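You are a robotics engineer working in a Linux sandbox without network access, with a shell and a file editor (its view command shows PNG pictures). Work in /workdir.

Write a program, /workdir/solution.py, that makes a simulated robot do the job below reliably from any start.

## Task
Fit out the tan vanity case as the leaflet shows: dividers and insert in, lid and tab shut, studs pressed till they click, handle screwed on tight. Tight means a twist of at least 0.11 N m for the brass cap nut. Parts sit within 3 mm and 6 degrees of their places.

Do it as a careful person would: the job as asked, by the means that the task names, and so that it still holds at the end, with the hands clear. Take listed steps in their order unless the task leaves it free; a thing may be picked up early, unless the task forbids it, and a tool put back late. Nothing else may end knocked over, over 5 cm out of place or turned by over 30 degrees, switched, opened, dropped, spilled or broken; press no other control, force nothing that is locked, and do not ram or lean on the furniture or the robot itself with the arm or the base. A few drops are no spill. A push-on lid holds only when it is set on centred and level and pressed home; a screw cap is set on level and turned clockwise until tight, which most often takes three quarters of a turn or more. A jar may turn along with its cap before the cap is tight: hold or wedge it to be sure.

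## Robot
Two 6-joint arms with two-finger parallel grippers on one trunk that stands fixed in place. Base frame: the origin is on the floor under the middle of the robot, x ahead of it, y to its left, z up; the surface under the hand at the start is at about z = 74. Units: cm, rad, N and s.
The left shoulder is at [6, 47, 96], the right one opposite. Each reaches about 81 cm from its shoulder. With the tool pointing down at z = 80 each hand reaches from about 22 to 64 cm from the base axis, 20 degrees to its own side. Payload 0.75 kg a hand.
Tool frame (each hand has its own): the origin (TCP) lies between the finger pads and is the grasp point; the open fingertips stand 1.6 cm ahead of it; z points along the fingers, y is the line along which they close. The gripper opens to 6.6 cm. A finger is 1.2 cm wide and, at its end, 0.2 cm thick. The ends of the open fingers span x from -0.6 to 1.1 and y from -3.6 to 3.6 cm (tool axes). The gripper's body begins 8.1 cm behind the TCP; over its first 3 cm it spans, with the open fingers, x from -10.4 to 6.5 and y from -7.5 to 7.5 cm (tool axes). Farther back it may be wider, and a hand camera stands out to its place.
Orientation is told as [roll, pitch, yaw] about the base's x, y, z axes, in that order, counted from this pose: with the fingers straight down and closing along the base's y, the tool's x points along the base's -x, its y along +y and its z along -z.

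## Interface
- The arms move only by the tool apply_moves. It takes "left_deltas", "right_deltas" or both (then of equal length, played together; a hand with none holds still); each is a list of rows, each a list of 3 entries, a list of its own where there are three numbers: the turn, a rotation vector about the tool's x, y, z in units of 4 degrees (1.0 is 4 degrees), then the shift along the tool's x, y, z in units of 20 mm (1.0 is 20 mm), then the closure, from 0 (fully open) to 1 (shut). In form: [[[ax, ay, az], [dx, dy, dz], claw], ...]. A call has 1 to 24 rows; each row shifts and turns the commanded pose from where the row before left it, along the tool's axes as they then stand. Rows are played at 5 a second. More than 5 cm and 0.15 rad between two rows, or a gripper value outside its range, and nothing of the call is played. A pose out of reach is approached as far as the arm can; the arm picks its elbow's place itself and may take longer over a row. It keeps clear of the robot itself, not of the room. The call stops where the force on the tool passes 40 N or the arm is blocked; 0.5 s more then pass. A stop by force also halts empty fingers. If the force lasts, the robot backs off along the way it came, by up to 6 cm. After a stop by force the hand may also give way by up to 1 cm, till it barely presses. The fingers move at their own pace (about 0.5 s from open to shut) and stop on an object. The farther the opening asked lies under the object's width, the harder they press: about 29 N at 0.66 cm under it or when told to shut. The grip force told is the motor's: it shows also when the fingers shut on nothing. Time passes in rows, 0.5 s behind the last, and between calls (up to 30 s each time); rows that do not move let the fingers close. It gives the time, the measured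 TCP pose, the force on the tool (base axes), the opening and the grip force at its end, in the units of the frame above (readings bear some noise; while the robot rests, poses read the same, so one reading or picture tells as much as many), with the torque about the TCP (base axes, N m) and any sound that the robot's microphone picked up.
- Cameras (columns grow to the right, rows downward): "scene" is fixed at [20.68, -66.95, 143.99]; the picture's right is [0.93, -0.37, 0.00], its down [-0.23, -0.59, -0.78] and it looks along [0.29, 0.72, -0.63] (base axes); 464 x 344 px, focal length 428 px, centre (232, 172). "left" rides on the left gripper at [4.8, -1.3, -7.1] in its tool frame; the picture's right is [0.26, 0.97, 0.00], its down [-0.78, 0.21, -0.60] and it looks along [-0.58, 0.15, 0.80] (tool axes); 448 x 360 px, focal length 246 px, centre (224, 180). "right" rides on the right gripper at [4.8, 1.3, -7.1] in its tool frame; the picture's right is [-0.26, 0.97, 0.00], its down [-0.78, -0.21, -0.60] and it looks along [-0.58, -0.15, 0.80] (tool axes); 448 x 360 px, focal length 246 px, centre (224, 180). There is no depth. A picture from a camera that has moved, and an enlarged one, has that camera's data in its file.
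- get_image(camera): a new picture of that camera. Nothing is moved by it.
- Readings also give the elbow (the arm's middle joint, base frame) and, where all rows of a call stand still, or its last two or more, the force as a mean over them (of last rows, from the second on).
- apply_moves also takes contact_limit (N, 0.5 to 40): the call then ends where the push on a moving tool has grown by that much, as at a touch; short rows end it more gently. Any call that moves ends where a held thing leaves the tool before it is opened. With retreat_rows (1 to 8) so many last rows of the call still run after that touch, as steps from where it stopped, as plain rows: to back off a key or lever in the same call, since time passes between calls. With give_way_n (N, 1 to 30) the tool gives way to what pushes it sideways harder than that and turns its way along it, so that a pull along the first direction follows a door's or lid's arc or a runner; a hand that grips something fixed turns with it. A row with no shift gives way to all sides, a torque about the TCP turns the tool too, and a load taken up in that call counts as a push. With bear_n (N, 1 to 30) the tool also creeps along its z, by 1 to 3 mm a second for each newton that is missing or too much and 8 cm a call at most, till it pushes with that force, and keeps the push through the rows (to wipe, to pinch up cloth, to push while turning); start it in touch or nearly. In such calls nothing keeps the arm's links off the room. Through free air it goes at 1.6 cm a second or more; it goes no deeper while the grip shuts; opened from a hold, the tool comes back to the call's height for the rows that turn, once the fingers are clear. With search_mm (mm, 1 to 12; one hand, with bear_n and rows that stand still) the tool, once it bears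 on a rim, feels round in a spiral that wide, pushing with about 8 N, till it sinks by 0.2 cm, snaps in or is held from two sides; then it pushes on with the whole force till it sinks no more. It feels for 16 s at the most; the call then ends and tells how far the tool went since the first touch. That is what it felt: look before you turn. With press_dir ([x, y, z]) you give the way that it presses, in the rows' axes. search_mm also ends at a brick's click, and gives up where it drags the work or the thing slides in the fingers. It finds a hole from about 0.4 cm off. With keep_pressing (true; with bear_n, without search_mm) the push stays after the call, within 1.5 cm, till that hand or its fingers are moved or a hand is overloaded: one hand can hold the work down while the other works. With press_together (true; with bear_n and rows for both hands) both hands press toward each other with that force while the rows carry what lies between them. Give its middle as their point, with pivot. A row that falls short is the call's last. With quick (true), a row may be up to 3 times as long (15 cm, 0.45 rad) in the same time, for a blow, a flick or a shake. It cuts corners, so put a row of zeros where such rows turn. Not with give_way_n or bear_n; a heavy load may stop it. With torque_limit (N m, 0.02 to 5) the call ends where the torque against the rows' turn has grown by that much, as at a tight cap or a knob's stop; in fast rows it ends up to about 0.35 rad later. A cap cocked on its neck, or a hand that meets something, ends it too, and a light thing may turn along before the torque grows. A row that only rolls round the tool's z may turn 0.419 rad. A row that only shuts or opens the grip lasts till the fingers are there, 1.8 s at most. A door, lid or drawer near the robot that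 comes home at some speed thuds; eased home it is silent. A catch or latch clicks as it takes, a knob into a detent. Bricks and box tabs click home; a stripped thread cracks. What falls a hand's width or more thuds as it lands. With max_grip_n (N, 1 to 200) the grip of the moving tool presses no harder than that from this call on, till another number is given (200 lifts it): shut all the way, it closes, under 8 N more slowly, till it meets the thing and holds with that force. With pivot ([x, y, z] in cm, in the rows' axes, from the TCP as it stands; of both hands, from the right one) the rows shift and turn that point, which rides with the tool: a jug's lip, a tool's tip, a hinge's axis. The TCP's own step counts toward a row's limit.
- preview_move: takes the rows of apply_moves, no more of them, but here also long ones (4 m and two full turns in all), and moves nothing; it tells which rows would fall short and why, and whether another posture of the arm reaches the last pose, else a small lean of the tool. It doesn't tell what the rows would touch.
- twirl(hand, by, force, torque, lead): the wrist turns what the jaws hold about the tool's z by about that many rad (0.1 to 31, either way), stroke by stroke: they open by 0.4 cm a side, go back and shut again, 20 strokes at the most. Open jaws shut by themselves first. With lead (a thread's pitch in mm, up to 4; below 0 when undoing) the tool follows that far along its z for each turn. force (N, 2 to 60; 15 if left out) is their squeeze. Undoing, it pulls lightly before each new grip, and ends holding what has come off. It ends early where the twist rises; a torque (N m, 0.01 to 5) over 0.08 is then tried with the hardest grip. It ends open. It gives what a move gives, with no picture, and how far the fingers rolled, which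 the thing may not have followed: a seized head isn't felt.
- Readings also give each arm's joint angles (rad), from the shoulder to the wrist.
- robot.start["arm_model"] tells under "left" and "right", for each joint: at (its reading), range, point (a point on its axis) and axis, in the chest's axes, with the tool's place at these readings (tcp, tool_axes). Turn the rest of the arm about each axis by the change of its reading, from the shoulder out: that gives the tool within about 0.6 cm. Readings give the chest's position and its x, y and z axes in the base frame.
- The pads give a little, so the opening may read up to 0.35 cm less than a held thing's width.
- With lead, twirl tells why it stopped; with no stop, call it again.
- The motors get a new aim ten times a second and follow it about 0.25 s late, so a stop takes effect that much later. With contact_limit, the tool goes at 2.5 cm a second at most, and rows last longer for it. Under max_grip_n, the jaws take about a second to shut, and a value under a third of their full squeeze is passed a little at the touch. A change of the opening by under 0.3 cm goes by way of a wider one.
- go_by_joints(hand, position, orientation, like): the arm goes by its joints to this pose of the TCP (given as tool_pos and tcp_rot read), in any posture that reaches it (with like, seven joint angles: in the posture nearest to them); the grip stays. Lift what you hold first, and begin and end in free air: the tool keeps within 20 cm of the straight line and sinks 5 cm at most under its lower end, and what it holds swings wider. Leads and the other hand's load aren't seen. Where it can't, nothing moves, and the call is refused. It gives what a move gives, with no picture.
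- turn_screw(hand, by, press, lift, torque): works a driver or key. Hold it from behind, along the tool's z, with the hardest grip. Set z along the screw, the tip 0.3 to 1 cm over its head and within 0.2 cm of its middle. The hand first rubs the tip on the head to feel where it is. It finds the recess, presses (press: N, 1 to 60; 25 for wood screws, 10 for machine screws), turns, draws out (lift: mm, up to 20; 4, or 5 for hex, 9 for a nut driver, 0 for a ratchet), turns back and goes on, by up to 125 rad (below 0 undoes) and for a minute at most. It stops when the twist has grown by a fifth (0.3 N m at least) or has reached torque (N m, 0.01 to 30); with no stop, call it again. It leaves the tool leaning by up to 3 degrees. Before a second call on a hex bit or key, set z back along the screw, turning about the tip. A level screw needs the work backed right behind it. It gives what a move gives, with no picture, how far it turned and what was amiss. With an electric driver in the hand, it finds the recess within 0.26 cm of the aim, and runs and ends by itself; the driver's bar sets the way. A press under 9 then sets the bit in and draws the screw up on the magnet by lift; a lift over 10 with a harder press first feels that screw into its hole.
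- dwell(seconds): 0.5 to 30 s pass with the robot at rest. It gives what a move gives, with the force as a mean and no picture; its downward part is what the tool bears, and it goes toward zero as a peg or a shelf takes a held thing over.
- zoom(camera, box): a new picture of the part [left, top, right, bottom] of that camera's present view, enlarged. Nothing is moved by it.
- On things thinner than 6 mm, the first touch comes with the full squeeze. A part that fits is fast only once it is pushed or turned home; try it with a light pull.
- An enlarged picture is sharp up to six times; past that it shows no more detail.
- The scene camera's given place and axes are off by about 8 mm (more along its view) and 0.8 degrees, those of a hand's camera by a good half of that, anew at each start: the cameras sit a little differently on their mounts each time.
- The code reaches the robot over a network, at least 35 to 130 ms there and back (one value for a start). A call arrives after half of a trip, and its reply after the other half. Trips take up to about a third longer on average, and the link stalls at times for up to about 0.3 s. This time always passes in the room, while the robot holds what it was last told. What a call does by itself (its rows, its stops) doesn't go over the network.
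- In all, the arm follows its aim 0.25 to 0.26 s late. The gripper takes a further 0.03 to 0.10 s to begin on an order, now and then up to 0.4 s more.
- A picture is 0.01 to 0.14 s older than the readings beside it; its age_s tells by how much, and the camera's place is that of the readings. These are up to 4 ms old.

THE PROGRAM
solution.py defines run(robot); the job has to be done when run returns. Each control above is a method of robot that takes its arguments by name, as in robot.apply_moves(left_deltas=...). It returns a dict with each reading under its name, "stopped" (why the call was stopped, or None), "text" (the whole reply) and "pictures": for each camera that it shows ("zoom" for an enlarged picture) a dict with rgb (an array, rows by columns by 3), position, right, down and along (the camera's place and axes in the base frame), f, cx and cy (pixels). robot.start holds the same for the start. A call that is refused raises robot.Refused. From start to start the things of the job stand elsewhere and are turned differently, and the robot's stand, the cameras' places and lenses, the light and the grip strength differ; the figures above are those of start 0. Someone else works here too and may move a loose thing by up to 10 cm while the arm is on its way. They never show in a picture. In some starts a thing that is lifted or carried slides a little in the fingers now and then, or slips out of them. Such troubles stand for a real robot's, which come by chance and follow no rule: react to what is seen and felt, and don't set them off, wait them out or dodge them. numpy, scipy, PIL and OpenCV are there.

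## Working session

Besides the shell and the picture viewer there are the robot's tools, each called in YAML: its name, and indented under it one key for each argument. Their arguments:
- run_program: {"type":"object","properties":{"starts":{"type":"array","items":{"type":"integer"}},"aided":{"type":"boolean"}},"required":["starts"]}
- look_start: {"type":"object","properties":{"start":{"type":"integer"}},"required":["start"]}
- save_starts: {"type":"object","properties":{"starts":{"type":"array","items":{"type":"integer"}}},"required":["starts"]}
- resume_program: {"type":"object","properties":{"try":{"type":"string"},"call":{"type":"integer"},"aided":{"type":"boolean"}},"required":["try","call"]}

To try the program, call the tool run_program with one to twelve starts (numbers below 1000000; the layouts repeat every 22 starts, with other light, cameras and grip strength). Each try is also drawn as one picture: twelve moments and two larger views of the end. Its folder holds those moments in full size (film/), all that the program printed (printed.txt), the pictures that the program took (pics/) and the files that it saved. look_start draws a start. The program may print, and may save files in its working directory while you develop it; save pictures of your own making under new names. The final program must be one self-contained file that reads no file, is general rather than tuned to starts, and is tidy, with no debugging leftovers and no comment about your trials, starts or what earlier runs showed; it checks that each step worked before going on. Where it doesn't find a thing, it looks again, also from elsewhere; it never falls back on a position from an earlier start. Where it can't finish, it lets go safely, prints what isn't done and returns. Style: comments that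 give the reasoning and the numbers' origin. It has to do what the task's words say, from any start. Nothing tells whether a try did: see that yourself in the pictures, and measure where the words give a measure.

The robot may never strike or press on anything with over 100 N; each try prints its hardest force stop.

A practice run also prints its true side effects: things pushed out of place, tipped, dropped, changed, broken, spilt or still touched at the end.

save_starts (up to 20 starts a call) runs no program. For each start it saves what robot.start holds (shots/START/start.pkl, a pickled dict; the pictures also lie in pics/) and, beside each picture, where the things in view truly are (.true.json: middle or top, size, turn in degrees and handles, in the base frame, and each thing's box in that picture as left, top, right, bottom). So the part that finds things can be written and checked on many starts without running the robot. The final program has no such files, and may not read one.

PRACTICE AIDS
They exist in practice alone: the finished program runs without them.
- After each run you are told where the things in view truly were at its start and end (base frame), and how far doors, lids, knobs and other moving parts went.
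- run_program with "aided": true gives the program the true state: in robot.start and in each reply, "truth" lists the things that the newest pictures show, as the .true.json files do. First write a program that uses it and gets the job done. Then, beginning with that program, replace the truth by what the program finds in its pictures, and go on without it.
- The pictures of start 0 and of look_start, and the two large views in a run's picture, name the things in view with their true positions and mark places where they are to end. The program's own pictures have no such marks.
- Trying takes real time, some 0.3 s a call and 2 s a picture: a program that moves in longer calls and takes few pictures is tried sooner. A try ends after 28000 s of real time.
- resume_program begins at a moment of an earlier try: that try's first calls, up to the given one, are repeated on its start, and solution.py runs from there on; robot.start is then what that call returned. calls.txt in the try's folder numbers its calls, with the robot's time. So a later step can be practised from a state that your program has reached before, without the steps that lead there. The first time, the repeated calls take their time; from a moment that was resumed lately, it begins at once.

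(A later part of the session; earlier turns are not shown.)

```bash
cd /workdir; cat src/80_job*
```

```text
# ---------------------------------------------------------------- the job

FLOOR, RIBS = 0.5, 5.0                # heights in the case: of its floor, and of the tops of the grooves' ribs
SEATS = {LONG: FLOOR, SHORT: FLOOR, INSERT: FLOOR + 4.4, STUD: LID_TOP - 0.6, COLLAR: LID_TOP,
         HANDLE: LID_TOP + 0.7, NUT: LID_TOP + 1.1}
# Dividers are let go once their grooves guide them, before the hand meets the lid or the other divider.
RELEASES = {LONG: RIBS - 1.2, SHORT: FLOOR + 0.9, INSERT: SEATS[INSERT]}
# A pin or post finds its hole from about 1 mm off. After two misses the next tries are made that far aside.
PROBES = [(0, 0), (0, 0)] + [(0.11 * np.cos(a), 0.11 * np.sin(a)) for a in np.array([0, 180, 90, 270]) * DEG]
THREAD, PITCH = 12 * np.pi, 0.1 / (2 * np.pi)       # a nut reaches its seat after six turns of 1 mm
# Twists in N m. A nut that runs free reads 0.02, and readings scatter by as much again, so TIGHT makes sure of the
# 0.11 asked for. FIRM is aimed at; not far beyond it the fingers slip.
TIGHT, FIRM = 0.15, 0.2


class Job(CaseHandler):
    """The leaflet's steps."""

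    def look_down(self):
        """Views past the held part, by which its hold is measured."""
        arm = self.left
        views = [snap(arm)]
        if arm.load.shape in BRASSES:
            views.append(snap(arm, moved(arm.tip(), [(0.5, 0, 0.5)])[0], 7))
        self.check_hold(arm, views[-1])
        return views

    def hover(self, seats, height, aside=0.0):
        """Bring the held part over the easiest of its seats in the case. With the hand standing aside,
        the camera sees past the part. Measures part and case, and returns that seat."""
        arm, part = self.left, self.left.load
        for _ in range(2):
            low = self.case.T @ seats @ inv(arm.hold)
            high = shift(z=height) @ low @ shift(-aside)
            cost = sum(self.bench.effort(arm, T, arm.gap + 1, self.bench.others(part)) for T in (low, high))
            cost += 0.2 * np.nan_to_num(abs(arm.solve(high) - arm.q).max(1))
            if np.isinf(cost.min()):
                self.put_aside(arm)
                raise Setback("the %s can't be brought to its place as it was held" % NAMES[part.shape])
            self.bench.go(arm, high[cost.argmin()])
            seat, views = seats[cost.argmin()], self.look_down()
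            # The insert fills the whole picture; for it, the last look at the case must do.
            if part.shape is INSERT or self.case_shows(views, [0.15, 0.15, 0.04, 0.002, 0.002, 0.008], 0.4):
                return turned_to(seat, (inv(self.case.T) @ part.T)[:3, 1]) if part.shape in BRASSES else seat
            self.find_case()
        raise Setback("the case doesn't show where it should")

    def held_height(self):
        """How high in the case the held part's underside is."""
        return (inv(self.case.T) @ self.left.tip() @ self.left.hold)[2, 3]

    def work_down(self, stops, wiggle):
        """Lead the held part through poses in the case, circling by wiggle so that it slips off an edge.
        Each mm that it lags behind costs 1.5 N, so that is checked after each cm. Tells whether it arrived."""
        arm = self.left
        stops = [arm.tip() @ arm.hold] + [self.case.T @ stop for stop in stops]
        T = np.vstack([between(a, b, 0.25)[1:] for a, b in zip(stops, stops[1:])])
        angle = 1.3 * np.arange(len(T) - 1)
        T[:-1, :2, 3] += wiggle * np.c_[np.cos(angle), np.sin(angle)]
        path = arm.solve(T @ inv(arm.hold))
        if np.isnan(path).any():
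            raise Setback("out of the left arm's reach")
        for piece in np.array_split(path, -(-len(path) // 4)):
            arm.play(arm.aims_along(piece, 0.3, fine=True))
            lag = (arm.tip() - arm.tip(piece[-1]))[2, 3]
            if lag > 0.55:
                arm.press(0, 2)
                break
        note("worked", lag, gap_between(stops[-1], arm.tip() @ arm.hold) * [10, 10, 10, 57, 57, 57], arm.reply["left_force"])
        return lag < 0.4

    def offset(self, part, seat):
        """Look how a part sits: how far its middle is from where it belongs, and how far it is turned."""
        views = self.bench.inspect(self.use(self.left), part, 2, 24 if part.shape.radius > 2 else 14)
        if not self.case_shows(views):
            relative = inv(self.case.T) @ part.T
            self.find_case()
            part.T = self.case.T @ relative
            views = self.bench.inspect(self.left, part, 2, 20)
        trials = [Thing(part.shape, T) for T in between(self.case.T @ seat, part.T, 0.8)]
        for trial in trials:
            trial.quality = fit(trial, views, self.bench.others(part), [0.15, 0.15, 0.4, 0.04, 0.04, 0.02], 0.5)
        best = max(trials, key=lambda trial: trial.quality + 0.05 * (trial is trials[0]))
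        part.T, part.quality = best.T, best.quality
        error = inv(self.case.T @ seat) @ part.T
        way = moved(error, [part.shape.middle])[0] - part.shape.middle
        note("sits", np.array([t.quality for t in trials]), way * 10, tilt_of(error) / DEG, part)
        if part.quality < (0.18 if part.shape is NUT else 0.28):      # a seated nut's sides mirror the leather
            self.bench.things.remove(part)
            self.missed[part.shape], self.placed = self.case.middle, None
            raise Setback("the %s is not in its place" % NAMES[part.shape])
        return way, tilt_of(error)

    def push_home(self, place, force):
        """Press with shut fingertips on a place in the case."""
        arm = self.left
        ways = pose(rx(np.array([0, 8, 15]) * DEG), place)[:, None, None] @ PLUMB
        T = self.easiest(shift(z=0.5) @ ways.reshape(-1, 1, 4, 4), 0, self.bench.others(*self.loose(*NAMES)) + [self.case])[0]
        arm.opening = 0
        self.bench.go(arm, T @ shift(z=-HOVER - max(RIM - place[2], 0)))
        arm.glide(T, 0.8)
        arm.settle(T, 0.06)
        arm.glide(shift(z=-0.8) @ T, 0.3)
        arm.press(force)
        note("pushed", moved(inv(self.case.T), [arm.tip()[:3, 3]]) - place)
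        arm.glide(T @ shift(z=-HOVER - max(RIM - place[2], 0)), 1.0)

    def place(self, seat):
        """Note that the held part is at its seat, and no longer goes with the hand."""
        arm = self.left
        self.placed, arm.load.T, arm.load = (arm.load, seat), arm.tip() @ arm.hold, None

    def accept(self, force=0):
        """Make sure that the part just placed sits right. One that stands proud is pressed home, and so is a stud
        that has not been heard to snap in, or has popped out again."""
        part, seat = self.placed
        for attempt in range(4):
            way, lean = self.offset(part, seat)
            fast = part.shape is not STUD or self.left.heard.rfind("snap") > self.left.heard.rfind("pop") or attempt == 3
            if norm(way) < 0.22 and lean < 5 * DEG and fast:          # the task allows 3 mm and 6 degrees
                self.fitted[part], self.placed = seat, None
                return self.put_case(self.case.T)
            if not force or attempt == 3 or norm(way[:2]) > 0.35 or lean > 12 * DEG:
                self.placed = None
                raise Setback("the %s doesn't sit in its place" % NAMES[part.shape])
            top = [1.0 * (part.shape is LONG), 0, part.shape.corners[:, 2].max()]
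            self.push_home(moved(inv(self.case.T) @ part.T, [top])[0], force + 3 * attempt)

    def lower_inside(self, kind):
        """Lower a divider or the insert into the case. It has only a millimetre or two to spare, so it goes in
        askew: one end dips in well clear of the wall and is laid against it, and then the other end can't catch."""
        arm = self.left
        # Holding the long divider, the hand's rail would meet the open lid, so it leans away from it.
        lowest = pose(rx(4 * DEG * (kind is LONG)), RELEASES[kind] * UP)
        seats = lowest @ pose(rz(np.pi / 2 * (kind is SHORT))) @ likenesses(kind)
        if not arm.load:
            self.fetch(kind, seats)
        low = self.hover(seats, RIM + 1.8 - RELEASES[kind])
        seat = shift(z=RIM - RELEASES[kind]) @ low
        side = np.array([1.0, 1.0 * (kind is INSERT), 0])             # the end or corner that leads, in the part
        side *= np.sign((seat[:3, :3] @ side)[1] - 1e-6) * -1         # toward the front: the hand tips from the lid
        askew = seat @ pose(turn(0.5 * np.cross(UP, side / kind.corners.max(0))))
        dip = 0.5 * abs(side).sum()
        side[1] *= 1.4                # across the case, the insert's place in the fingers is known less well
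        start = self.case.T @ shift(z=dip + 0.4) @ askew @ shift(*-0.25 * side) @ inv(arm.hold)
        arm.glide(start)
        arm.settle(start, 0.08)
        entry = [shift(z=dip - 0.6) @ askew @ shift(*aside * side) for aside in (-0.25, 0.2)]
        going = self.work_down(entry + [shift(z=-0.7) @ seat @ shift(*0.16 * side), shift(z=-1.3) @ seat], 0)
        self.look_down()
        # The hand steadies itself just over the ribs, where a divider must find its grooves.
        for height in [RIBS + 0.3, RIBS - 1.2] * (kind in STOOD) + [RELEASES[kind]] * (kind is not LONG):
            stop = shift(z=height - RIM) @ seat
            going = going and (self.work_down([stop], 0) or self.work_down([stop], 0.25))
            if going and height > RIBS:
                arm.settle(self.case.T @ stop @ inv(arm.hold), 0.08, 3)
        self.look_down()
        underside = moved(inv(self.case.T) @ arm.load.T, kind.corners[kind.corners[:, 2] < 0.01])
        if underside[:, 2].max() > (RIM - 0.7 if kind is INSERT else RIBS - 0.2):
            arm.glide(shift(z=RIM + 2.5 - self.held_height()) @ arm.tip())
            raise Setback("the %s caught on the way in" % NAMES[kind])
        self.place(shift(z=SEATS[kind]) @ inv(lowest) @ low)
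        self.let_go(arm)

    def fit_inside(self, kind, again):
        if not self.placed:
            if again:
                if self.left.load and kind is INSERT:   # it blocks the camera's view
                    self.put_aside(self.left)
                self.find_case()
            self.lower_inside(kind)
        self.accept(8)

    def mate(self, at, entry, sure):
        """Start the held part on a post or in a hole, whose mouth it meets at the height entry. It has
        found it if it sinks by sure. Sliding about would drag the case along, so the hand pecks.
        Returns the part's seat."""
        arm, kind = self.left, self.left.load.shape
        for probe in PROBES:
            seat = self.hover(shift(*at, entry) @ likenesses(kind), 1.5, 1.2 * (kind is not HANDLE))
            T = shift(*probe) @ self.case.T @ seat @ inv(arm.hold)
            arm.play(arm.aims_along(arm.line(shift(z=0.5) @ T, shift(z=1.2) @ T), 0.5, fine=True))
            arm.heard = ""
            arm.dip(T, sure + 0.47)
            note("peck", self.held_height() - entry, gap_between(T, arm.tip()) * [10, 10, 10, 57, 57, 57], arm.reply["left_force"])
            if "snap" in arm.heard or self.held_height() < entry - sure:
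                return pose(seat[:3, :3], (*at, SEATS[kind]))
            arm.glide(shift(z=1.5) @ T)
        raise Setback("the %s did not find its place" % NAMES[kind])

    def fit_stud(self, at, again):
        arm = self.left
        if not self.placed:
            if not arm.load:
                self.fetch(STUD, shift(*at, LID_TOP) @ likenesses(STUD), 50 * DEG)
            seat = self.mate(at, LID_TOP, 0.28)
            for force in (8, 15):
                if "snap" not in arm.heard:
                    arm.press(force)
                    note("press", force, self.held_height() - SEATS[STUD], arm.reply["left_force"])
            self.place(seat)
            self.let_go(arm)
        self.accept(18)

    def fit_on_posts(self, kind, at, again):
        """Slip a collar over a post, or the handle over both."""
        if not self.placed:
            if not self.left.load:
                self.fetch(kind, shift(*at, SEATS[kind] + 0.5) @ likenesses(kind))
            seat = self.mate(at, POST_TOP, 0.3)
            if not self.work_down([shift(z=0.1) @ seat], 0):
                self.work_down([shift(z=0.1) @ seat], 0.2)
            self.place(seat)
            self.let_go(self.left)
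        self.accept()

    def nut_grip(self, axis, heading):
        """Where the fingertips hold a nut on its post: near its foot, and with the last joint's axis through it."""
        height = SEATS[NUT] + 0.5 + PITCH * max(THREAD - self.wound, 0)
        return pose(rz(heading) @ DOWN, moved(self.case.T, [(*axis, height)])[0]) @ shift(0.3)

    def regrip_nut(self, axis, q6):
        """Open, turn the last joint back to q6 and take the nut again."""
        arm = self.left
        arm.press(0, 1)
        arm.grip(2.6)
        arm.spin(q6 - arm.q[5], 0.41)
        arm.settle(self.nut_grip(axis, yaw_of(arm.tip() @ pose(DOWN))), 0.07, 4)
        if not 1.35 < arm.grip(0) < 1.95:
            raise Setback("the fingers missed the cap nut")

    def tighten(self):
        """Turn the nut on in small steps till it resists firmly, and tell the greatest mean of three readings of
        its twist. The case would turn along at about 0.17 N m, so the hand bears down on it."""
        arm, twists = self.left, [0, 0]
        arm.press(8)
        while len(twists) < 10 and np.mean(twists[-3:]) < FIRM:
            arm.spin(-0.07, 0.08)
            twists.append(arm.reply["left_torque"] @ -arm.command[:3, 2])
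        note("twists", 8, np.array(twists[2:]), arm.gap, arm.reply["left_force"])
        return np.convolve(twists, np.ones(3) / 3).max()

    def screw_down(self, at):
        """Run the held nut down its post, stroke by stroke, and tighten it. Lowering the last joint's angle turns
        it clockwise."""
        arm, twists = self.left, []
        for _ in range(22):
            if self.wound < THREAD - 0.4:
                before = arm.q[5]
                arm.spin(-np.clip(THREAD + 0.1 - self.wound, 0.1, max(before + 2.75, 0.1)), 0.4, torque_limit=0.08)
                self.wound += before - arm.q[5]
                note("stroke", self.wound, arm.gap, arm.reply["left_torque"], moved(inv(self.case.T), [arm.tip()[:3, 3]]))
            elif (felt := self.tighten()) < TIGHT / 2:
                self.wound -= 1       # it still runs free, so it has not followed all the turns
            else:
                twists.append(felt)
                if felt > FIRM or len(twists) > 2 and max(twists) > TIGHT:
                    return
                if len(twists) > 3:
                    break
            self.regrip_nut(at, 2.75 if self.wound < THREAD - 0.4 else max(arm.q[5], -1.5))
        raise Setback("the cap nut did not get tight")

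    def fit_nut(self, at, again):
        arm = self.left
        if self.placed:
            way, lean = self.offset(*self.placed)
            if norm(way[:2]) > 0.3 or lean > 10 * DEG:
                self.placed = None
                raise Setback("the cap nut is not on its post")
            T = self.easiest(inv(self.case.T) @ self.nut_grip(at, np.arange(6.0))[:, None], 2.6, [self.case])[0]
            arm.opening = 2.6
            self.bench.go(arm, T @ shift(z=-HOVER))
            arm.glide(T)
            self.regrip_nut(at, 2.75)
        else:
            if not arm.load:
                self.fetch(NUT, shift(*at, POST_TOP) @ likenesses(NUT), 1 * DEG)
            self.place(self.mate(at, POST_TOP, 0.15))
            self.wound = 0
        try:
            self.screw_down(at)
        finally:
            self.let_go(arm)
        self.accept()

    def recover(self):
        """After a setback, free any hand that holds nothing, or nothing that it can go on with."""
        for arm in self.arms:
            part = arm.load
            if part is self.case:
                self.lower_case()
            elif part and arm.gap < GRIPS[part.shape][0] - (0.28 if part.shape in STOOD else 0.5):
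                self.bench.things.remove(part)
                self.missed[part.shape], arm.load = arm.tip()[:3, 3], None
            elif not part and self.bench.distance(arm.tip()[None, :3, 3], self.bench.things) < 1.5:
                self.let_go(arm)

    def empty_hands(self):
        """Leave whatever a hand holds on the table, and take both hands clear."""
        self.recover()
        for arm in self.arms:
            if arm.load:
                self.put_aside(arm)
        for arm in self.arms:
            self.use(arm)

    def steps(self):
        yield "the survey", lambda again: self.survey()
        yield "standing the case within reach", lambda again: self.bring_case()
        for kind in (LONG, SHORT, INSERT):
            yield "the " + NAMES[kind], partial(self.fit_inside, kind)
        yield "the lid", self.shut_lid
        yield "the tab", self.shut_tab
        for number, at in enumerate(HOLES, 1):
            yield "stud %d" % number, partial(self.fit_stud, at)
        for number, at in enumerate(POSTS, 1):
            yield "collar %d" % number, partial(self.fit_on_posts, COLLAR, at)
        yield "the handle", partial(self.fit_on_posts, HANDLE, (0, 0))
        for number, at in enumerate(POSTS, 1):
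            yield "cap nut %d" % number, partial(self.fit_nut, at)

    def attempt(self, name, step, tries=4):
        for number in range(tries):
            try:
                if number:
                    self.recover()
                step(again=number > 0)
                return True
            except Setback as setback:
                print("%s: %s" % (name, setback))
        return False


def run(robot):
    job = Job(robot)
    steps = list(job.steps())
    while steps and job.attempt(*steps[0]):
        del steps[0]
    job.attempt("clearing the hands", lambda again: job.empty_hands())
    print("Not done: " + ", ".join(name for name, _ in steps) if steps else "The case is fitted out.")
```

```bash
cd /workdir; cat src/65_sight*; sed -n 1,110p src/75_case*
```

```text
# ---------------------------------------------------------------- keeping track of things

# Where the left hand takes its first pictures: x, y, heading, pitch and roll. They cover its half of the
# table from all sides and work every joint, which the calibration needs. The right hand mirrors them.
TOUR = [(30, 30, -20, 0, 0), (28, 38, 20, 10, 0), (40, 45, -30, 15, 10), (48, 42, -100, 10, 0), (50, 32, -140, 15, 0),
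        (50, 20, -90, 5, 20), (47, 15, -160, 0, 0), (40, 15, -120, 10, 0), (36, 22, -70, 20, -15), (22, 25, -30, 10, 0),
        (22, 10, 0, 10, -10), (30, 8, -50, 0, 0), (44, 14, -20, 10, -25), (40, 0, 80, 10, -20), (30, -2, 50, 0, -10),
        (25, 0, 20, 15, 0), (34, 18, 60, 15, 0), (30, 40, 0, 0, 0)]
ALOFT = TABLE + 28                    # fingertips this high clear the open lid's tab by 5 cm
LOW_ROOM = np.c_[ROOM[:, :2], [TABLE - 1, TABLE + 7]]
SEEN = 0.35                           # a thing that is there shows over half of its edges, a wrong guess a fifth
STILL = [0.3, 0.3, 0.08, 0.003, 0.003, 0.03]        # spread of a thing that stands on the table


def tour_stops(arm):
    s = np.sign(arm.shoulder[1])
    x, y, heading, pitch, roll = np.transpose(TOUR)
    R = rz(s * heading * DEG) @ ry(pitch * DEG) @ rx(s * roll * DEG) @ DOWN
    stops = arm.solve(pose(R, np.c_[x, s * y, np.full(len(x), ALOFT)]))
    return stops[~np.isnan(stops[:, 0])]


def kind_of(thing):
    return next((divider for divider, stood in STOOD.items() if thing.shape is stood), thing.shape)


class Watcher:
    """Finds the things of the job and keeps track of them."""

    def __init__(self, robot):
        self.arms = self.left, self.right = Arm(robot, "left"), Arm(robot, "right")
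        self.bench, self.case, self.spots = Bench(), None, None
        self.fitted = {}              # the parts that are in place, with their poses in the case
        self.placed = None            # a part and its seat, from when it is let go there till it is found to sit
        self.foreign = []             # brassy things that a close look showed not to be of the kit
        self.failed_grips = []        # fingertip poses at which the fingers did not get hold
        self.missed = {}              # for each kind of part, where one was last lost from sight

    def use(self, arm):
        """Only one arm works at a time; the other waits where its tour ends."""
        idle = self.right if arm is self.left else self.left
        rest = tour_stops(idle)[-1]
        if abs(idle.q - rest).max() > 0.15:
            idle.follow(self.bench.route(idle, rest))
        return arm

    def tour(self):
        """Pictures of the whole table, from above all that stands on it."""
        views = []
        for arm in self.arms:
            rise = max(ALOFT - arm.tip()[2, 3], 0) / arm.reach(arm.q)
            arm.follow(np.array([arm.q + rise * LIFT, tour_stops(arm)[-1]]))
        for arm in self.arms[::-1]:
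            arm.opening = arm.opening if arm.load else WIDEST
            for q in tour_stops(arm):
                arm.follow(q[None])
                views.append(snap(arm))
        return views

    def survey(self):
        views = self.tour()
        for arm in self.arms:
            arm.white = table_colour([view for view in views if view.arm is arm])
        self.spots = calibrate(self.arms, views)
        self.take_stock(views)

    def take_stock(self, views):
        things = self.bench.things = []
        for shape in (OPEN, INSERT, HANDLE, STOOD[LONG], STOOD[SHORT]):
            things += filter(None, [find([shape], views, things, ROOM if shape is OPEN else LOW_ROOM, (0,))])
        if not things or things[0].shape is not OPEN:
            raise Setback("the case was not found")
        self.case = things[0]
        self.level(views)
        self.bench.chart(views, self.spots)
        self.count_brass(views, LOW_ROOM)
        self.level(views)
        self.bench.chart(views, self.spots)

    def level(self, views):
        """Pictures alone can't tell the height and tilt of the whole scene. What stands upright on the
        table, on the stand's 6 mm base or on the 1 cm board does; the arms' footings are set by that."""
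        sure = [thing for thing in self.bench.things if thing.quality > 0.5 and tilt_of(thing.T) < 0.1] + [self.case]
        feet = np.array([moved(thing.T, [thing.shape.corners.min(0) * UP])[0] for thing in sure]) - TABLE * UP
        middle, plane = feet.mean(0) * [1, 1, 0] + TABLE * UP, np.zeros(3)
        A = np.c_[np.ones(len(feet)), feet[:, 1] - middle[1], middle[0] - feet[:, 0]]
        brass = np.array([thing.shape in BRASSES for thing in sure])
        miss, weight = feet[:, 2], 1.0 * ~brass
        for _ in range(5):
            plane += np.linalg.solve(A.T @ (A * weight[:, None]) + np.diag([0.01, 30, 30]), A.T @ (weight * miss))
            miss = feet[:, 2] - A @ plane
            miss -= brass & (miss > 0.5)
            weight = 1 / (1 + (miss / 0.1) ** 2) ** 2
        note("level", plane * [1, 1e3, 1e3], miss)
        fix = shift(*middle) @ twist(-np.r_[0, 0, plane, 0]) @ shift(*-middle)
        self.spots = moved(fix, self.spots)
        for arm in self.arms:
            arm.base = fix @ arm.base
        for view in views:
            view.camera = fix @ view.camera
        for thing in self.bench.things:
            thing.T = fix @ thing.T
        self.put_case(self.case.T)

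    def loose(self, *kinds):
        return [thing for thing in self.bench.others(*self.fitted, *self.foreign) if kind_of(thing) in kinds]

    def may_lie_at(self, spot):
        """A loose part rests on something. What is brassy on the case, other than on top of its shut lid, is
        one of the case's own fittings."""
        x, y, z = moved(inv(self.case.T), [spot])[0]
        if abs(x) < 9 and abs(y) < 5.5 or z > 3 and self.case.distance(spot[None]) < 2:
            return LID_TOP < z < LID_TOP + 5 and self.case.shape is not OPEN
        return min([z - 1] + [thing.distance(spot[None])[0] for thing in self.bench.things]) < 1.8

    def count_brass(self, views, box):
        """List anew the loose brass parts within a box."""
        old = [part for part in self.loose(*BRASSES)
               if inside(part.middle, box) and best_views(views, part.middle, self.bench.others(part))]
        things, tried = self.bench.others(*old), []
        self.bench.things = things
        for _ in range(2):            # of two parts that touch, the second shows once the first is known
            for spot in [*filter(self.may_lie_at, brass_spots(views, things, box))][:16] + [p.middle for p in old]:
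                if all(norm(spot - other) > 1.2 for other in tried) and all(t.distance(spot[None]) > 0.2 for t in things):
                    tried.append(spot)
                    rivals = [part for part in old if norm(part.middle - spot) < 1.2 and part not in things]
                    part = identify(spot, best_views(views, spot, things), things, rivals)
                    part.troubles = max([0] + [rival.troubles for rival in rivals])
                    # Within tall clutter it may be a picture on a leaflet, so it must fit better.
                    least = 0.3 if self.bench.height(spot[None]) < 6 else 0.55
                    if part.quality > least and all(thing.distance(part.middle[None]) > 0.2 for thing in things):
                        things.append(part)

    def put_case(self, T):
        """Note where the case is. It stands level, and takes along what is fitted."""
        self.case.T = pose(rz(yaw_of(T)), [*T[:2, 3], np.clip(T[2, 3], TABLE - 0.2, TABLE + 0.2)])
        for part, seat in self.fitted.items():
            part.T = self.case.T @ seat

    def case_shows(self, views, spread=STILL, reach=0.6):
        """Correct the case's pose by some views, unless it is not where it was."""
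        before = self.case.T
        quality = fit(self.case, views, self.bench.things, spread, reach)
        note("case", round(quality, 2), gap_between(before, self.case.T) * [10, 10, 10, 57, 57, 57], self.case)
        self.put_case(self.case.T if quality > SEEN else before)
        return quality > SEEN

    def glimpse(self, thing, count=2, width=None):
        """Views of a thing, or none if no arm gets any. The left arm, which does the fitting, takes them unless the
        thing is beyond its easy reach."""
        spans = [norm((thing.middle - arm.shoulder)[:2]) for arm in self.arms]
        for arm in [self.left] if self.left.load else self.arms[::1 if spans[0] < max(62, spans[1]) else -1]:
            try:
                return self.bench.inspect(self.use(arm), thing, count, width)
            except Setback as setback:
                print("looking: %s" % setback)
        return []

    def look_round(self, place):
        """Views and a box in which to search for something that is gone from a place."""
        place = np.r_[place[:2], TABLE + 2]
        return self.glimpse(Thing(INSERT, shift(*place)), 4, 60), np.c_[around(place, 22)[:, :2], ROOM[:, 2]]

    def find_case(self):
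        """Measure where the case is. If it is gone, search nearby and then all over."""
        looks = [lambda: self.look_round(self.case.middle)] + [lambda: (self.tour(), ROOM)] * (not self.left.load)
        while not self.case_shows(self.bench.inspect(self.use(self.left), self.case)):
            if not looks:
                raise Setback("the case was not found again")
            views, box = looks.pop(0)()
            found = find([self.case.shape], views, self.bench.others(self.case, *self.fitted), box, (0,))
            if found:
                # Once shut it looks much the same from behind, but a shove doesn't turn it right round.
                behind = self.case.shape is not OPEN and found.T[:2, 0] @ self.case.T[:2, 0] < 0
                self.put_case(found.T @ pose(rz(np.pi * behind)))

    def confirm(self, part):
        """Look closely at a loose part. Returns it as it is now, or None if no such part is there."""
        kind, place, others = kind_of(part), part.middle, self.bench.others(part)
        part.troubles += 1            # counts against it if it has to be looked at again
        views, trusted = self.glimpse(part), part.quality > 0.45
        lean = 0.03 if tilt_of(part.T) < 0.1 else 0.15
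        part.quality = fit(part, views, others, [0.3, 0.3, 0.2, lean, lean, 0.05], 0.6)
        note("confirm", round(part.quality, 2), part)
        if kind is STUD or kind in BRASSES and (part.quality < 0.55 or lean > 0.1):
            self.count_brass(views, around(place, 3.0))
            there = sorted((other for other in self.loose(*BRASSES) if norm(other.middle - place) < 3),
                           key=lambda other: norm(other.middle - place))
            note("there", [round(other.quality, 2) for other in there], *there)
            self.foreign += [other for other in there if other.quality < SEEN + 0.02]
            part = next((other for other in there if other.shape is kind and other not in self.foreign), None)
        elif part.quality < SEEN:
            self.bench.things, part = others, None
        if part is None and trusted:
            self.missed[kind] = place
        return part

    def search(self, kind, views, box):
        box = np.minimum(box, [999, 999, TABLE + 15])
        if kind in BRASSES:
            self.count_brass(views, box)
        else:
            shapes = [kind, STOOD[kind]] if kind in STOOD else [kind]
            self.bench.things += filter(None, [find(shapes, views, self.bench.things, box)])

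    def locate(self, kind):
        """A loose part of a kind, freshly measured."""
        def merit(part):
            # One that strayed onto the case is in the way. One that has given trouble waits, as does one that
            # seems to lie on its side: other brass things pass for that most easily.
            astray = part.middle[2] > TABLE + 4 and self.case.distance(part.middle[None])[0] < 2.5
            return (min(part.quality, 0.55) - 0.002 * norm(part.middle - self.left.shoulder) + 0.5 * astray
                    - 0.1 * part.troubles - 0.15 * (0.3 < tilt_of(part.T) < 2.8))

        toured = False
        for _ in range(12):
            if kind in self.missed:
                self.search(kind, *self.look_round(self.missed.pop(kind)))
            if self.loose(kind):
                part = self.confirm(max(self.loose(kind), key=merit))
                if part:
                    return part
            elif toured:
                break
            else:
                self.search(kind, self.tour(), ROOM)
                toured = True
        self.foreign = []             # one of them may have been misjudged
        raise Setback("no loose %s was found" % NAMES[kind])


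# ---------------------------------------------------------------- the case itself

# The open case is pinched by a wall, above the ribs of the grooves, or else by the edge of its lid.
CASE_GRIPS = [(0.5, pinches([(x, -5.22, 6.3) for x in (0, -2, 2, -5, 5)], (0, 180), SLANTS, 1.0)),
              (0.5, pinches([(x, y, 6.3) for x in (-8.7, 8.7) for y in (0.5, -1, -3)], (90, 270), SLANTS, 1.0)),
              (1.4, hinged(HINGE, LID_OPEN) @ pose(rx(np.pi / 2), [0, -4.7, 8.5])
               @ pinches([(-3.2, 0, 0), (3.2, 0, 0)], (0, 180), SLANTS[:5], 1.0))]
BALANCE = np.array([0, 2.5, 7])       # the open case's centre of mass, reckoned from its shape
CARRY = 4.5                           # the case is carried this high: over the handle, which stands 3 cm
# The case weighs about 6 N. The shoulder's motor stalls with it where the wrist's reach and 0.4 of the case's
# add up to 75 cm.
MOST_BURDEN = 72
CASE_SKIN = np.vstack([OPEN.skin, CASE_FLOOR])
TAB_GRIP = np.array([0, -5.74, 6.7])  # the middle of the tab's straight sides
LID_LEANS = [(-10, 35), (10, 45), (-25, 15), (0, 10), (-30, -10)]


def lid_arcs(lid=LID_OPEN, tab=TAB_OPEN):
    """Ways, in the case's frame, for fingertips that hold the tab by its sides and lead the lid shut.
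    The tab turns between them, so the hand's own lean at the start and at the end is free."""
    share = np.linspace(0, 1, 13)
    places = [moved(hinged(HINGE, lid * (1 - s)) @ hinged(TAB_HINGE, min(tab + s * lid, 100 * DEG)), [TAB_GRIP])[0]
              for s in share]                               # the tab's hinge stops at 100 degrees
    return np.array([pose(rx((first + (last - first) * share) * DEG) @ rz(heading * DEG) @ DOWN, places)
                     for heading in (90, 270) for first, last in LID_LEANS])


def tab_sweeps():
    """Ways for shut fingertips that fold the tab down and push it onto its stud. They lean away from the
    case by more than they taper, so that only their ends touch."""
    places = [(0, y, z) for y, z in ((-8.4, 11.5), (-8.3, 9), (-8.0, 7.6), (-7.5, 6.3), (-7.0, 5.6), (-5.9, 5.6))]
    return np.array([pose(rx(lean * DEG) @ ry(side * DEG) @ rz(heading * DEG) @ DOWN, places)
                     for heading, lean in ((0, 29), (90, 29), (180, 29), (270, 29)) for side in (0, -20, 20)])


TAB_SWEEPS = tab_sweeps()
# All that the left hand must do at the case. Each task is a choice of ways, each way a run of poses.
PLUMB = pose(rz(np.array([0, 90, 180, 270]) * DEG) @ DOWN)[:, None]
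TASKS = ([lid_arcs()[:, ::4], TAB_SWEEPS[:, ::5]]
         + [pose(rx(5 * DEG), [(0, 0, 5), (0, 0, 14)]) @ PLUMB[::2], pose(p=[(0, 0, 4), (0, 0, 14)]) @ PLUMB[3:]]
         + [pose(p=[(*at, 13)]) @ PLUMB[::2] for at in HOLES + POSTS + POSTS])


class CaseHandler(Handler):
    """Moves the case within reach and shuts it."""

    def awkwardness(self, T, margin=0.8):
        """How hard the job would be with the case at each of the poses T, or that margin farther away."""
        cost, far = np.zeros(len(T)), pose(p=margin * unit((T[:, :3, 3] - self.left.shoulder) * [1, 1, 0])) @ T
        for task in TASKS[::-1]:
            able = cost < 30
            if able.any():
                cost[able] += strain(self.left.solve(far[able, None, None] @ task)).max(2).min(1) / 2
        # The hand's body needs room round the case, and more in front of the tab.
        halo = moved(T, [*ring(1, 20, sides=12) * [15, 12, 1], (0, -14, 10), (0, -18, 16)])
        return cost + ((3 - self.bench.distance(halo, [])) ** 2).sum(1) / 4

    def barring(self, part, T):
        """How much harder a loose part would be to take with the case at each of the poses T."""
        arms = [self.left] if kind_of(part) in STOOD else self.arms
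        choices = [(cost + 1.5 * (arm is self.right), moved(part.T @ G, np.vstack([HAND, FINGER])))
                   for arm in arms for cost, G, _ in zip(*self.grips(arm, part, self.bench.others(part, self.case)))]
        if not choices:
            return 0.0
        costs, hands = map(np.array, zip(*choices))
        bulk = OPEN_BULK if kind_of(part) in (LONG, SHORT, INSERT) else BULK
        free = [Thing(bulk, place).distance(hands, 1.0).min(1) > 0.8 for place in T]
        return np.where(free, costs - costs.min(), 15).min(1)

    def case_move(self):
        """The best place for the case, the grip, its width and the parts that are in the way, or None."""
        arm, case, bench = self.left, self.case, self.bench
        x, y, heading = np.mgrid[26:58:2.0, 2:44:2.0, 0:360:12].reshape(3, -1)
        T = pose(rz(heading * DEG), np.c_[x, y, np.full(len(x), case.T[2, 3])])
        T = T[abs(norm(T[:, :2, 3] - arm.shoulder[:2]) - 42) < 11]
        T = np.vstack([[case.T], T[bench.bareness(moved(T, BODY.skin)).min(1) > 1]])
        cost, crowding = self.awkwardness(T) + 0.03 * norm((T - case.T)[:, :3, 3]), {}
        price = {part: 2.5 + 3.5 * (part.shape is INSERT) + 8 * part.troubles
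                 for part in self.loose(HANDLE, INSERT, *BRASSES)}
        for thing in bench.others(case):
            room = np.r_[4, thing.distance(moved(T[1:], CASE_SKIN), 4.0).min(1)]
            crowding[thing] = room < (1.8 if thing.shape in BRASSES else 1.2)
            cost += np.where(crowding[thing], price.get(thing, np.inf), 0.15 * (4 - room) ** 2)
        places = np.r_[0, 1 + np.argsort(cost[1:])[:500]]
        cost = cost[places] + sum(self.barring(part, T[places]) * ~crowding[part][places] / 2
                                  for part in self.loose(*GRIPS))
        widths = np.concatenate([np.full(len(G), width) for width, G in CASE_GRIPS])
        G = np.vstack([G for _, G in CASE_GRIPS])
        # The case would swing about the line between the fingers, the more the farther its mass is beside it.
        swing = np.cross(BALANCE - G[:, :3, 3], G[:, :3, 1])[:, 2]
        own = (swing / 2.5) ** 2 + 2 * (widths > 1) + (tilt_of(G @ pose(DOWN)) / 0.6) ** 2
        own += self.visit(arm, case.T @ G, 3.2, bench.things, 0) + np.maximum(self.burden(case.T, G) - MOST_BURDEN, 0) / 3
        G, widths, own = G[np.isfinite(own)], widths[np.isfinite(own)], own[np.isfinite(own)]
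        if not len(G):
            return None
        total = cost[:, None] + own / 2 + strain(arm.solve(T[places, None] @ G))
        total[~(self.burden(shift(z=CARRY) @ T[places, None], G) < MOST_BURDEN)] = np.inf
        lowest, best = cost[0] - 1, None                    # moving must be worth the trouble
        for k, g in zip(*np.unravel_index(np.argsort(total, axis=None)[:250], total.shape)):
            if total[k, g] + 0.5 >= lowest:
                break
            way, crossed = self.case_way(T[places[k]], G[g])
            blockers = [part for part in price if crowding[part][places[k]]]
            crossed = [part for part in crossed if part not in blockers]
            if way is not None and total[k, g] + sum(map(price.get, crossed)) < lowest:
                lowest = total[k, g] + sum(map(price.get, crossed))
                best = T[places[k]], G[g], widths[g], blockers + crossed
        note("case move", cost[0], lowest, best and Thing(OPEN, best[0]), best and best[1][:3, 3], *(best[3] if best else []))
```

```bash
cd /workdir; cat src/55_find* src/45_kit*
```

```text
# ---------------------------------------------------------------- finding things

ROOM = np.array([[16, -58, TABLE - 1], [78, 66, TABLE + 25]])     # the part of the table that the arms can reach
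# How brass parts may lie other than upright: their tilt, and in how many directions that is tried.
TIPPED = [(STUD, 90, 8), (STUD, 165, 3), (STUD, 180, 1), (NUT, 90, 8), (NUT, 180, 1), (COLLAR, 35, 6), (COLLAR, 80, 5)]


class Votes:
    """A grid over a box of space that tells how much each cell looks like something in the views that
    show it. judge(view, colours, expected) gives each pixel's likeness and the weight of its vote;
    expected is the material of the known thing that the pixel should show."""

    def __init__(self, views, known, box, cell, judge):
        self.low, self.cell = box[0], cell
        self.places = np.stack(np.meshgrid(*[np.arange(a, b, cell) for a, b in box.T], indexing="ij"), -1)
        flat = self.places.reshape(len(self.places), -1, 3).astype(np.float32)
        total, count = np.zeros((2,) + flat.shape[:2], np.float32)
        for view in views:
            coarse = np.mgrid[1.5:view.size[0]:4, 1.5:view.size[1]:4].T
            depth, expected = [
                np.kron(values.reshape(coarse.shape[:2]), np.ones((4, 4)))[:view.size[1], :view.size[0]] for values in
                cast(view.camera[:3, 3], view.rays(coarse).reshape(-1, 3), known + fingers_in(view))[:2]]
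            like, weight = judge(view.rgb / view.arm.white, expected)
            local = cv2.transform(flat, inv(view.camera)[:3])
            pixels = local[..., :2] / np.maximum(local[..., 2:], 0.1) * view.f + view.centre.astype(np.float32)
            seen = cv2.remap(np.dstack([like, weight, np.minimum(depth, 999)]).astype(np.float32), pixels, None,
                             cv2.INTER_NEAREST)
            weight = seen[..., 1] * (np.einsum("...i,...i", local, local) < seen[..., 2] ** 2) * (local[..., 2] > 3)
            total, count = total + weight * seen[..., 0], count + weight
        self.share, self.count = [values.reshape(self.places.shape[:3]) for values in (total / (count + 0.5), count)]

    def at(self, points):
        return ndimage.map_coordinates(self.share, np.moveaxis(points - self.low, -1, 0) / self.cell, order=1)


def votes_for(shape, views, known, box, cell):
    """Votes for a shape's materials. Pixels that a known thing of such a material explains don't vote."""
    wanted = list({piece.material for piece in shape.core.pieces} - {DARK})

    def judge(colours, expected):
        explained = cv2.dilate(np.isin(expected, wanted).astype(np.uint8), np.ones((5, 5)))
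        return materials(colours)[..., wanted].max(2), 1 - explained

    return Votes(views, known, box, cell, judge)


def guesses(shape, votes, tilt, tried):
    """Up to three distinct poses, with scores, at which a shape is well voted for and the space round it
    is not, away from the things already tried. It lies tipped by tilt about its length, or anyhow if that is None.
    The search is by evolution: the better of many random poses are kept and varied by ever smaller steps."""
    chance = np.random.default_rng(0)
    solid, halo = shape.layer(-0.3, 0, 60), shape.layer(1.2 * votes.cell, 2 * votes.cell + 0.05 * shape.radius, 60)

    def score(T):
        return votes.at(moved(T, solid)).mean(-1) - 0.7 * votes.at(moved(T, halo)).mean(-1)

    number, places = int(500 * shape.radius), votes.places.reshape(-1, 3)
    odds = votes.share.ravel().astype(float) ** 6 + 1e-12
    for thing in tried:
        odds[thing.distance(places, 1.5) < 1.5] = 0
    seeds = chance.choice(places, number, p=odds / odds.sum())
    R = Rotation.random(number, 0).as_matrix() if tilt is None else rz(chance.uniform(0, 7, number)) @ rx(tilt)
    T = pose(R, seeds) @ pose(p=-chance.choice(solid, number))
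    freedom = np.r_[1, 1, 1, np.array([tilt is None, tilt is None, 1]) * 1.5 / shape.radius] * votes.cell
    scores = score(T)
    for keep, step in zip(np.geomspace(number / 10, 12, 14).astype(int), np.geomspace(2, 0.15, 14)):
        T = T[np.argsort(-scores)[:keep], None]
        change = chance.normal(size=(keep, 12, 6)) * np.linspace(0, step, 12)[:, None] * freedom
        middle = pose(p=moved(T, [shape.middle])[..., 0, :])
        T = middle @ twist(change) @ inv(middle) @ T
        scores = score(T)
        T, scores = T[np.arange(keep), scores.argmax(1)], scores.max(1)
    found = []
    for k in np.argsort(-scores):
        if all(shape.distance(moved(inv(other) @ T[k], shape.corners)).max() > 1.5 * votes.cell for _, other in found):
            found.append((scores[k], T[k]))
    return found[:3]


def best_views(views, place, known, count=10):
    """The views that show a place largest, with nothing in front of it."""
    def shows(view):
        sight = place - view.camera[:3, 3]
        return (view.holds(view.project(place), 10) and view.local(place)[2] > 3
                and cast(view.camera[:3, 3], unit(sight[None]), known + fingers_in(view))[0][0] > norm(sight) - 1)

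    return sorted(filter(shows, views), key=lambda view: view.local(place)[2] / view.f)[:count]


def find(shapes, views, known, box, tilts=(0, np.pi / 2, np.pi, None)):
    """The thing of one of these shapes that best explains what the views show in a box, or None."""
    cell = 0.5 if shapes[0].radius < 11 else 0.8
    votes, best, top, tried = votes_for(shapes[0], views, known, box, cell), None, 0, []

    def refine(thing, count, reach):
        lean = 0.02 if tilt_of(thing.T) < 0.1 else 0.15
        shown = best_views(views, thing.middle, known, count) if len(views) > count else views
        thing.quality = fit(thing, shown, known, [reach] * 3 + [lean, lean, 0.15], reach)
        return thing.quality

    for _ in range(3):                # something else of its colour may draw all the first guesses
        before = tried[:]
        for tilt, shape in itertools.product(tilts, shapes):
            if tilt != 0 and best and best.quality > 0.62:
                break
            for score, T in guesses(shape.core, votes, tilt, before):
                tried.append(Thing(shape.core, T))
                if score > 0.12 and score / 2 + 0.75 > top:
                    thing = Thing(shape, T)
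                    merit = refine(thing, 4, 2 * cell) + score / 2 - 0.05 * (tilt != 0)   # in doubt, it stands upright
                    if merit > top:
                        best, top = thing, merit
        if best and refine(best, 10, 1.5 * cell) > 0.4:
            break
    return best if best and best.quality > 0.25 else None


def brass_spots(views, known, box):
    """Places where something small and brassy lies, the likeliest first."""
    votes = votes_for(STUD, views, known, box, 0.5)
    blob = ndimage.gaussian_filter(votes.share, 0.8) - 0.7 * ndimage.gaussian_filter(votes.share, 3.0)
    peaks = (blob == ndimage.maximum_filter(blob, 5)) & (blob > 0.15)
    return votes.places[peaks][np.argsort(-blob[peaks])]


def identify(spot, views, known, rivals=()):
    """The brass part that best explains the views of a spot. Each kind is tried upright, and if that leaves
    doubt, tipped in all directions. A stud's head looks much the same any way up. Only its pin tells, which
    takes about 15 pixels to the cm."""
    def trial(shape, R):
        part, lean = Thing(shape, pose(R, spot - R @ shape.pieces[0].middle)), 0.03 if R[2, 2] > 0.99 else 0.25
        part.quality = fit(part, views[:4], known, [0.4 * shape.radius] * 3 + [lean, lean, 0.01], 0.7 * shape.radius)
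        return part

    def merit(part):
        upright = tilt_of(part.T) < 0.1
        part.quality = fit(part, views, known, [0.2] * 3 + [0.03 if upright else 0.15] * 2 + [0.01], 0.3)
        # Nothing sinks into the table, except a stud's pin.
        part.quality -= max(TABLE - 0.15 - moved(part.T, part.shape.pieces[0].corners)[:, 2].min(), 0) / 2
        if part.shape is STUD and sharp and not upright:
            pin = fit(Thing(PIN, part.T), views, known + [Thing(HEAD, part.T)], [0.04] * 6, 0.12)
            return part.quality + 0.8 * (pin - 0.28)    # of a pin that is there, 0.4 or more of the edges show
        return part.quality + 0.03 * upright

    sharp = any(view.f > 15 * view.local(spot)[2] for view in views)
    best = max([trial(shape, np.eye(3)) for shape in BRASSES] + list(rivals), key=merit)
    parts = [trial(shape, rz(2 * np.pi * k / count) @ rx(tilt * DEG)) for shape, tilt, count in TIPPED
             for k in range(count) if 0.15 < best.quality < 0.55 or sharp and best.shape is shape is STUD]
    return max([best] + sorted(parts, key=lambda part: -part.quality)[:5], key=merit) if parts else best


def around(place, half):
    return place + np.outer([-1, 1], half * np.ones(3))


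def inside(place, box):
    return ((place > box[0]) & (place < box[1])).all()


# The kit, as measured in enlarged pictures. Each part's origin is the middle of its underside, and x runs
# along it. The case's hinge is on its +y side.
RIM, LID_TOP, POST_TOP = 7.8, 9.2, 11.2
HOLES = [(x, y) for x in (-7.5, 7.5) for y in (-4.1, 4.1)]
POSTS = [(-6.0, 0.0), (6.0, 0.0)]
HINGE, TAB_HINGE = shift(0, 5.625, RIM), shift(0, -5.74, 8.81)
LID_OPEN, TAB_OPEN = 101.7 * DEG, 85 * DEG
BODY = Shape(tray(8.95, 5.47, (0, 7.9), 0.5, 0.5, TAN, 0.24) + [block((-8.26, 8.26), (-4.75, 4.75), (0.5, 0.53), CREAM)]
             + [block((-8.31, 8.31), (s * 4.94, s * 4.97), (0.84, 7.57), CREAM) for s in (-1, 1)]
             + [block((s * 8.42, s * 8.45), (-4.85, 4.85), (0.84, 7.57), CREAM) for s in (-1, 1)])
BARE_LID = Shape([block((-8.97, 8.97), (-5.52, 5.52), (RIM, LID_TOP), TAN, 0.1),
                  block((-6.8, 6.8), (-3.55, 3.55), (RIM - 0.03, RIM), CREAM)], [(SEAM, frame(8.5, 5.0, LID_TOP))])
POST = Shape([turned([(0.3, LID_TOP), (0.3, POST_TOP - 0.15), (0.2, POST_TOP)], BRASS, sides=16)])
LID = BARE_LID.plus(POST, shift(*POSTS[0])).plus(POST, shift(*POSTS[1]))
TAB = Shape([Piece([(x, y, z) for y in (-5.9, -5.58) for x, z in
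                    [(-1.46, 8.85), (1.46, 8.85), *ring(1.46, 0, 0, 6.06, 12)[6:, :2]]], WINE)])
LONG = Shape([block((s * 0.26, s * 8.4), (-0.2, 0.2), (0, 4.4), WINE) for s in (-1, 1)]
             + [block((-0.3, 0.3), (-0.2, 0.2), (0, 2.15), WINE)])
SHORT = Shape([block((s * 0.26, s * 4.9), (-0.2, 0.2), (0, 4.4), WINE) for s in (-1, 1)]
              + [block((-0.3, 0.3), (-0.2, 0.2), (2.25, 4.4), WINE)])
INSERT = Shape(tray(8.3, 4.8, (0, 2.2), 0.4, 0.4, CREAM, 0.15)
               + [block((-0.66, 0.66), (-4.45, 4.45), (0.3, 2.6), WINE, 0.15)])
ARCH = [(-5.0, 0.22), (-4.3, 0.22), (-2.57, 2.65), (2.57, 2.65), (4.3, 0.22), (5.0, 0.22)]   # the strap's core
STRAP = [(y * s, z * t) for y, z in ((0.76, 0.06), (0.4, 0.22)) for s in (-1, 1) for t in (-1, 1)]
HANDLE = Shape([turned([(1.29, 0), (1.29, 0.38)], WINE, *at) for at in POSTS]
               + [Piece([(x, y, z + up) for x, z in ends for y, up in STRAP], WINE) for ends in zip(ARCH, ARCH[1:])],
               [(CREASE, ring(0.375, 0.38, *at, sides=8)) for at in POSTS])
COLLAR = Shape([turned([(1.4, 0), (1.4, 0.7)], BRASS, sides=32)],
               [(CREASE, ring(radius, z)) for radius in (0.37, 1.4) for z in (0, 0.7)])
NUT = Shape([turned([(0.88, 0)] + dome(0.88, 1.3, 2.0), BRASS)], [(CREASE, ring(0.88, 0))])
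HEAD = Shape([turned([(0.69, 0.6)] + dome(0.69, 1.36, 1.68), BRASS)], [(CREASE, ring(0.69, z)) for z in (0.6, 1.36)])
PIN = Shape([turned([(0.11, 0), (0.17, 0.1), (0.175, 0.3), (0.17, 0.6)], BRASS, sides=12)])
STUD = HEAD.plus(PIN)
BRASSES = [STUD, NUT, COLLAR]
NAMES = {LONG: "long divider", SHORT: "short divider", INSERT: "insert", STUD: "stud", COLLAR: "collar",
         HANDLE: "handle", NUT: "cap nut"}
# A divider with its seat in the stand, which hides all but its upper 3 cm.
SEAT = Shape([block((-5, 5), (-1.4, 1.4), (-0.6, 0), WOOD)]
             + [block((-3.5, 3.5), (s * 0.25, s * 0.75), (0, 1.4), WOOD) for s in (-1, 1)])
STOOD = {divider: Shape(divider.pieces + SEAT.pieces, core=Shape([block((-end, end), (-0.2, 0.2), (1.4, 4.4), WINE)]))
         for divider, end in ((LONG, 8.4), (SHORT, 4.9))}
# A finger's end in the fingertips' frame, on the +y side and shut.
FINGER = [(x, y, z) for xs, ys, z in (((-0.52, 0.52), (0, 0.13), 0), ((-2.8, 2.3), (0.65, 3.0), -6.6),
                                      ((-2.8, 2.3), (0.65, 3.4), -9)) for x in xs for y in ys]
FINGERS = [Shape([Piece(np.multiply(FINGER, [1, s, 1]), DARK)]) for s in (1, -1)]


def hinged(hinge, angle):
    return hinge @ pose(rx(-angle)) @ inv(hinge)


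def case_shape(lid, tab):
    return BODY.plus(LID.plus(TAB, hinged(TAB_HINGE, tab)), hinged(HINGE, lid))


OPEN, AJAR, SHUT = case_shape(LID_OPEN, TAB_OPEN), case_shape(0, TAB_OPEN), case_shape(0, 0)
TABLESS = BODY.plus(LID)
BULK = Shape([block((-9, 9), (-5.5, 5.5), (0, LID_TOP), TAN)])        # plain stand-ins for quick tests of clearance
OPEN_BULK = Shape([block((-9, 9), (-5.5, 5.5), (0, RIM), TAN)]).plus(
    LID.plus(TAB, hinged(TAB_HINGE, TAB_OPEN)), hinged(HINGE, LID_OPEN))
CASE_FLOOR = np.mgrid[-9:9.1:1.5, -5.5:5.6:1.375, 0:1].reshape(3, -1).T
NAMES[OPEN] = "case"


def fingers_at(T, gap):
    return [Thing(finger, T @ shift(y=s * gap / 2)) for finger, s in zip(FINGERS, (1, -1))]


def fingers_in(view):
    """The two fingers of the hand whose camera took a view."""
    return fingers_at(view.camera @ inv(view.arm.mount) @ view.arm.fingers, view.gap)
```

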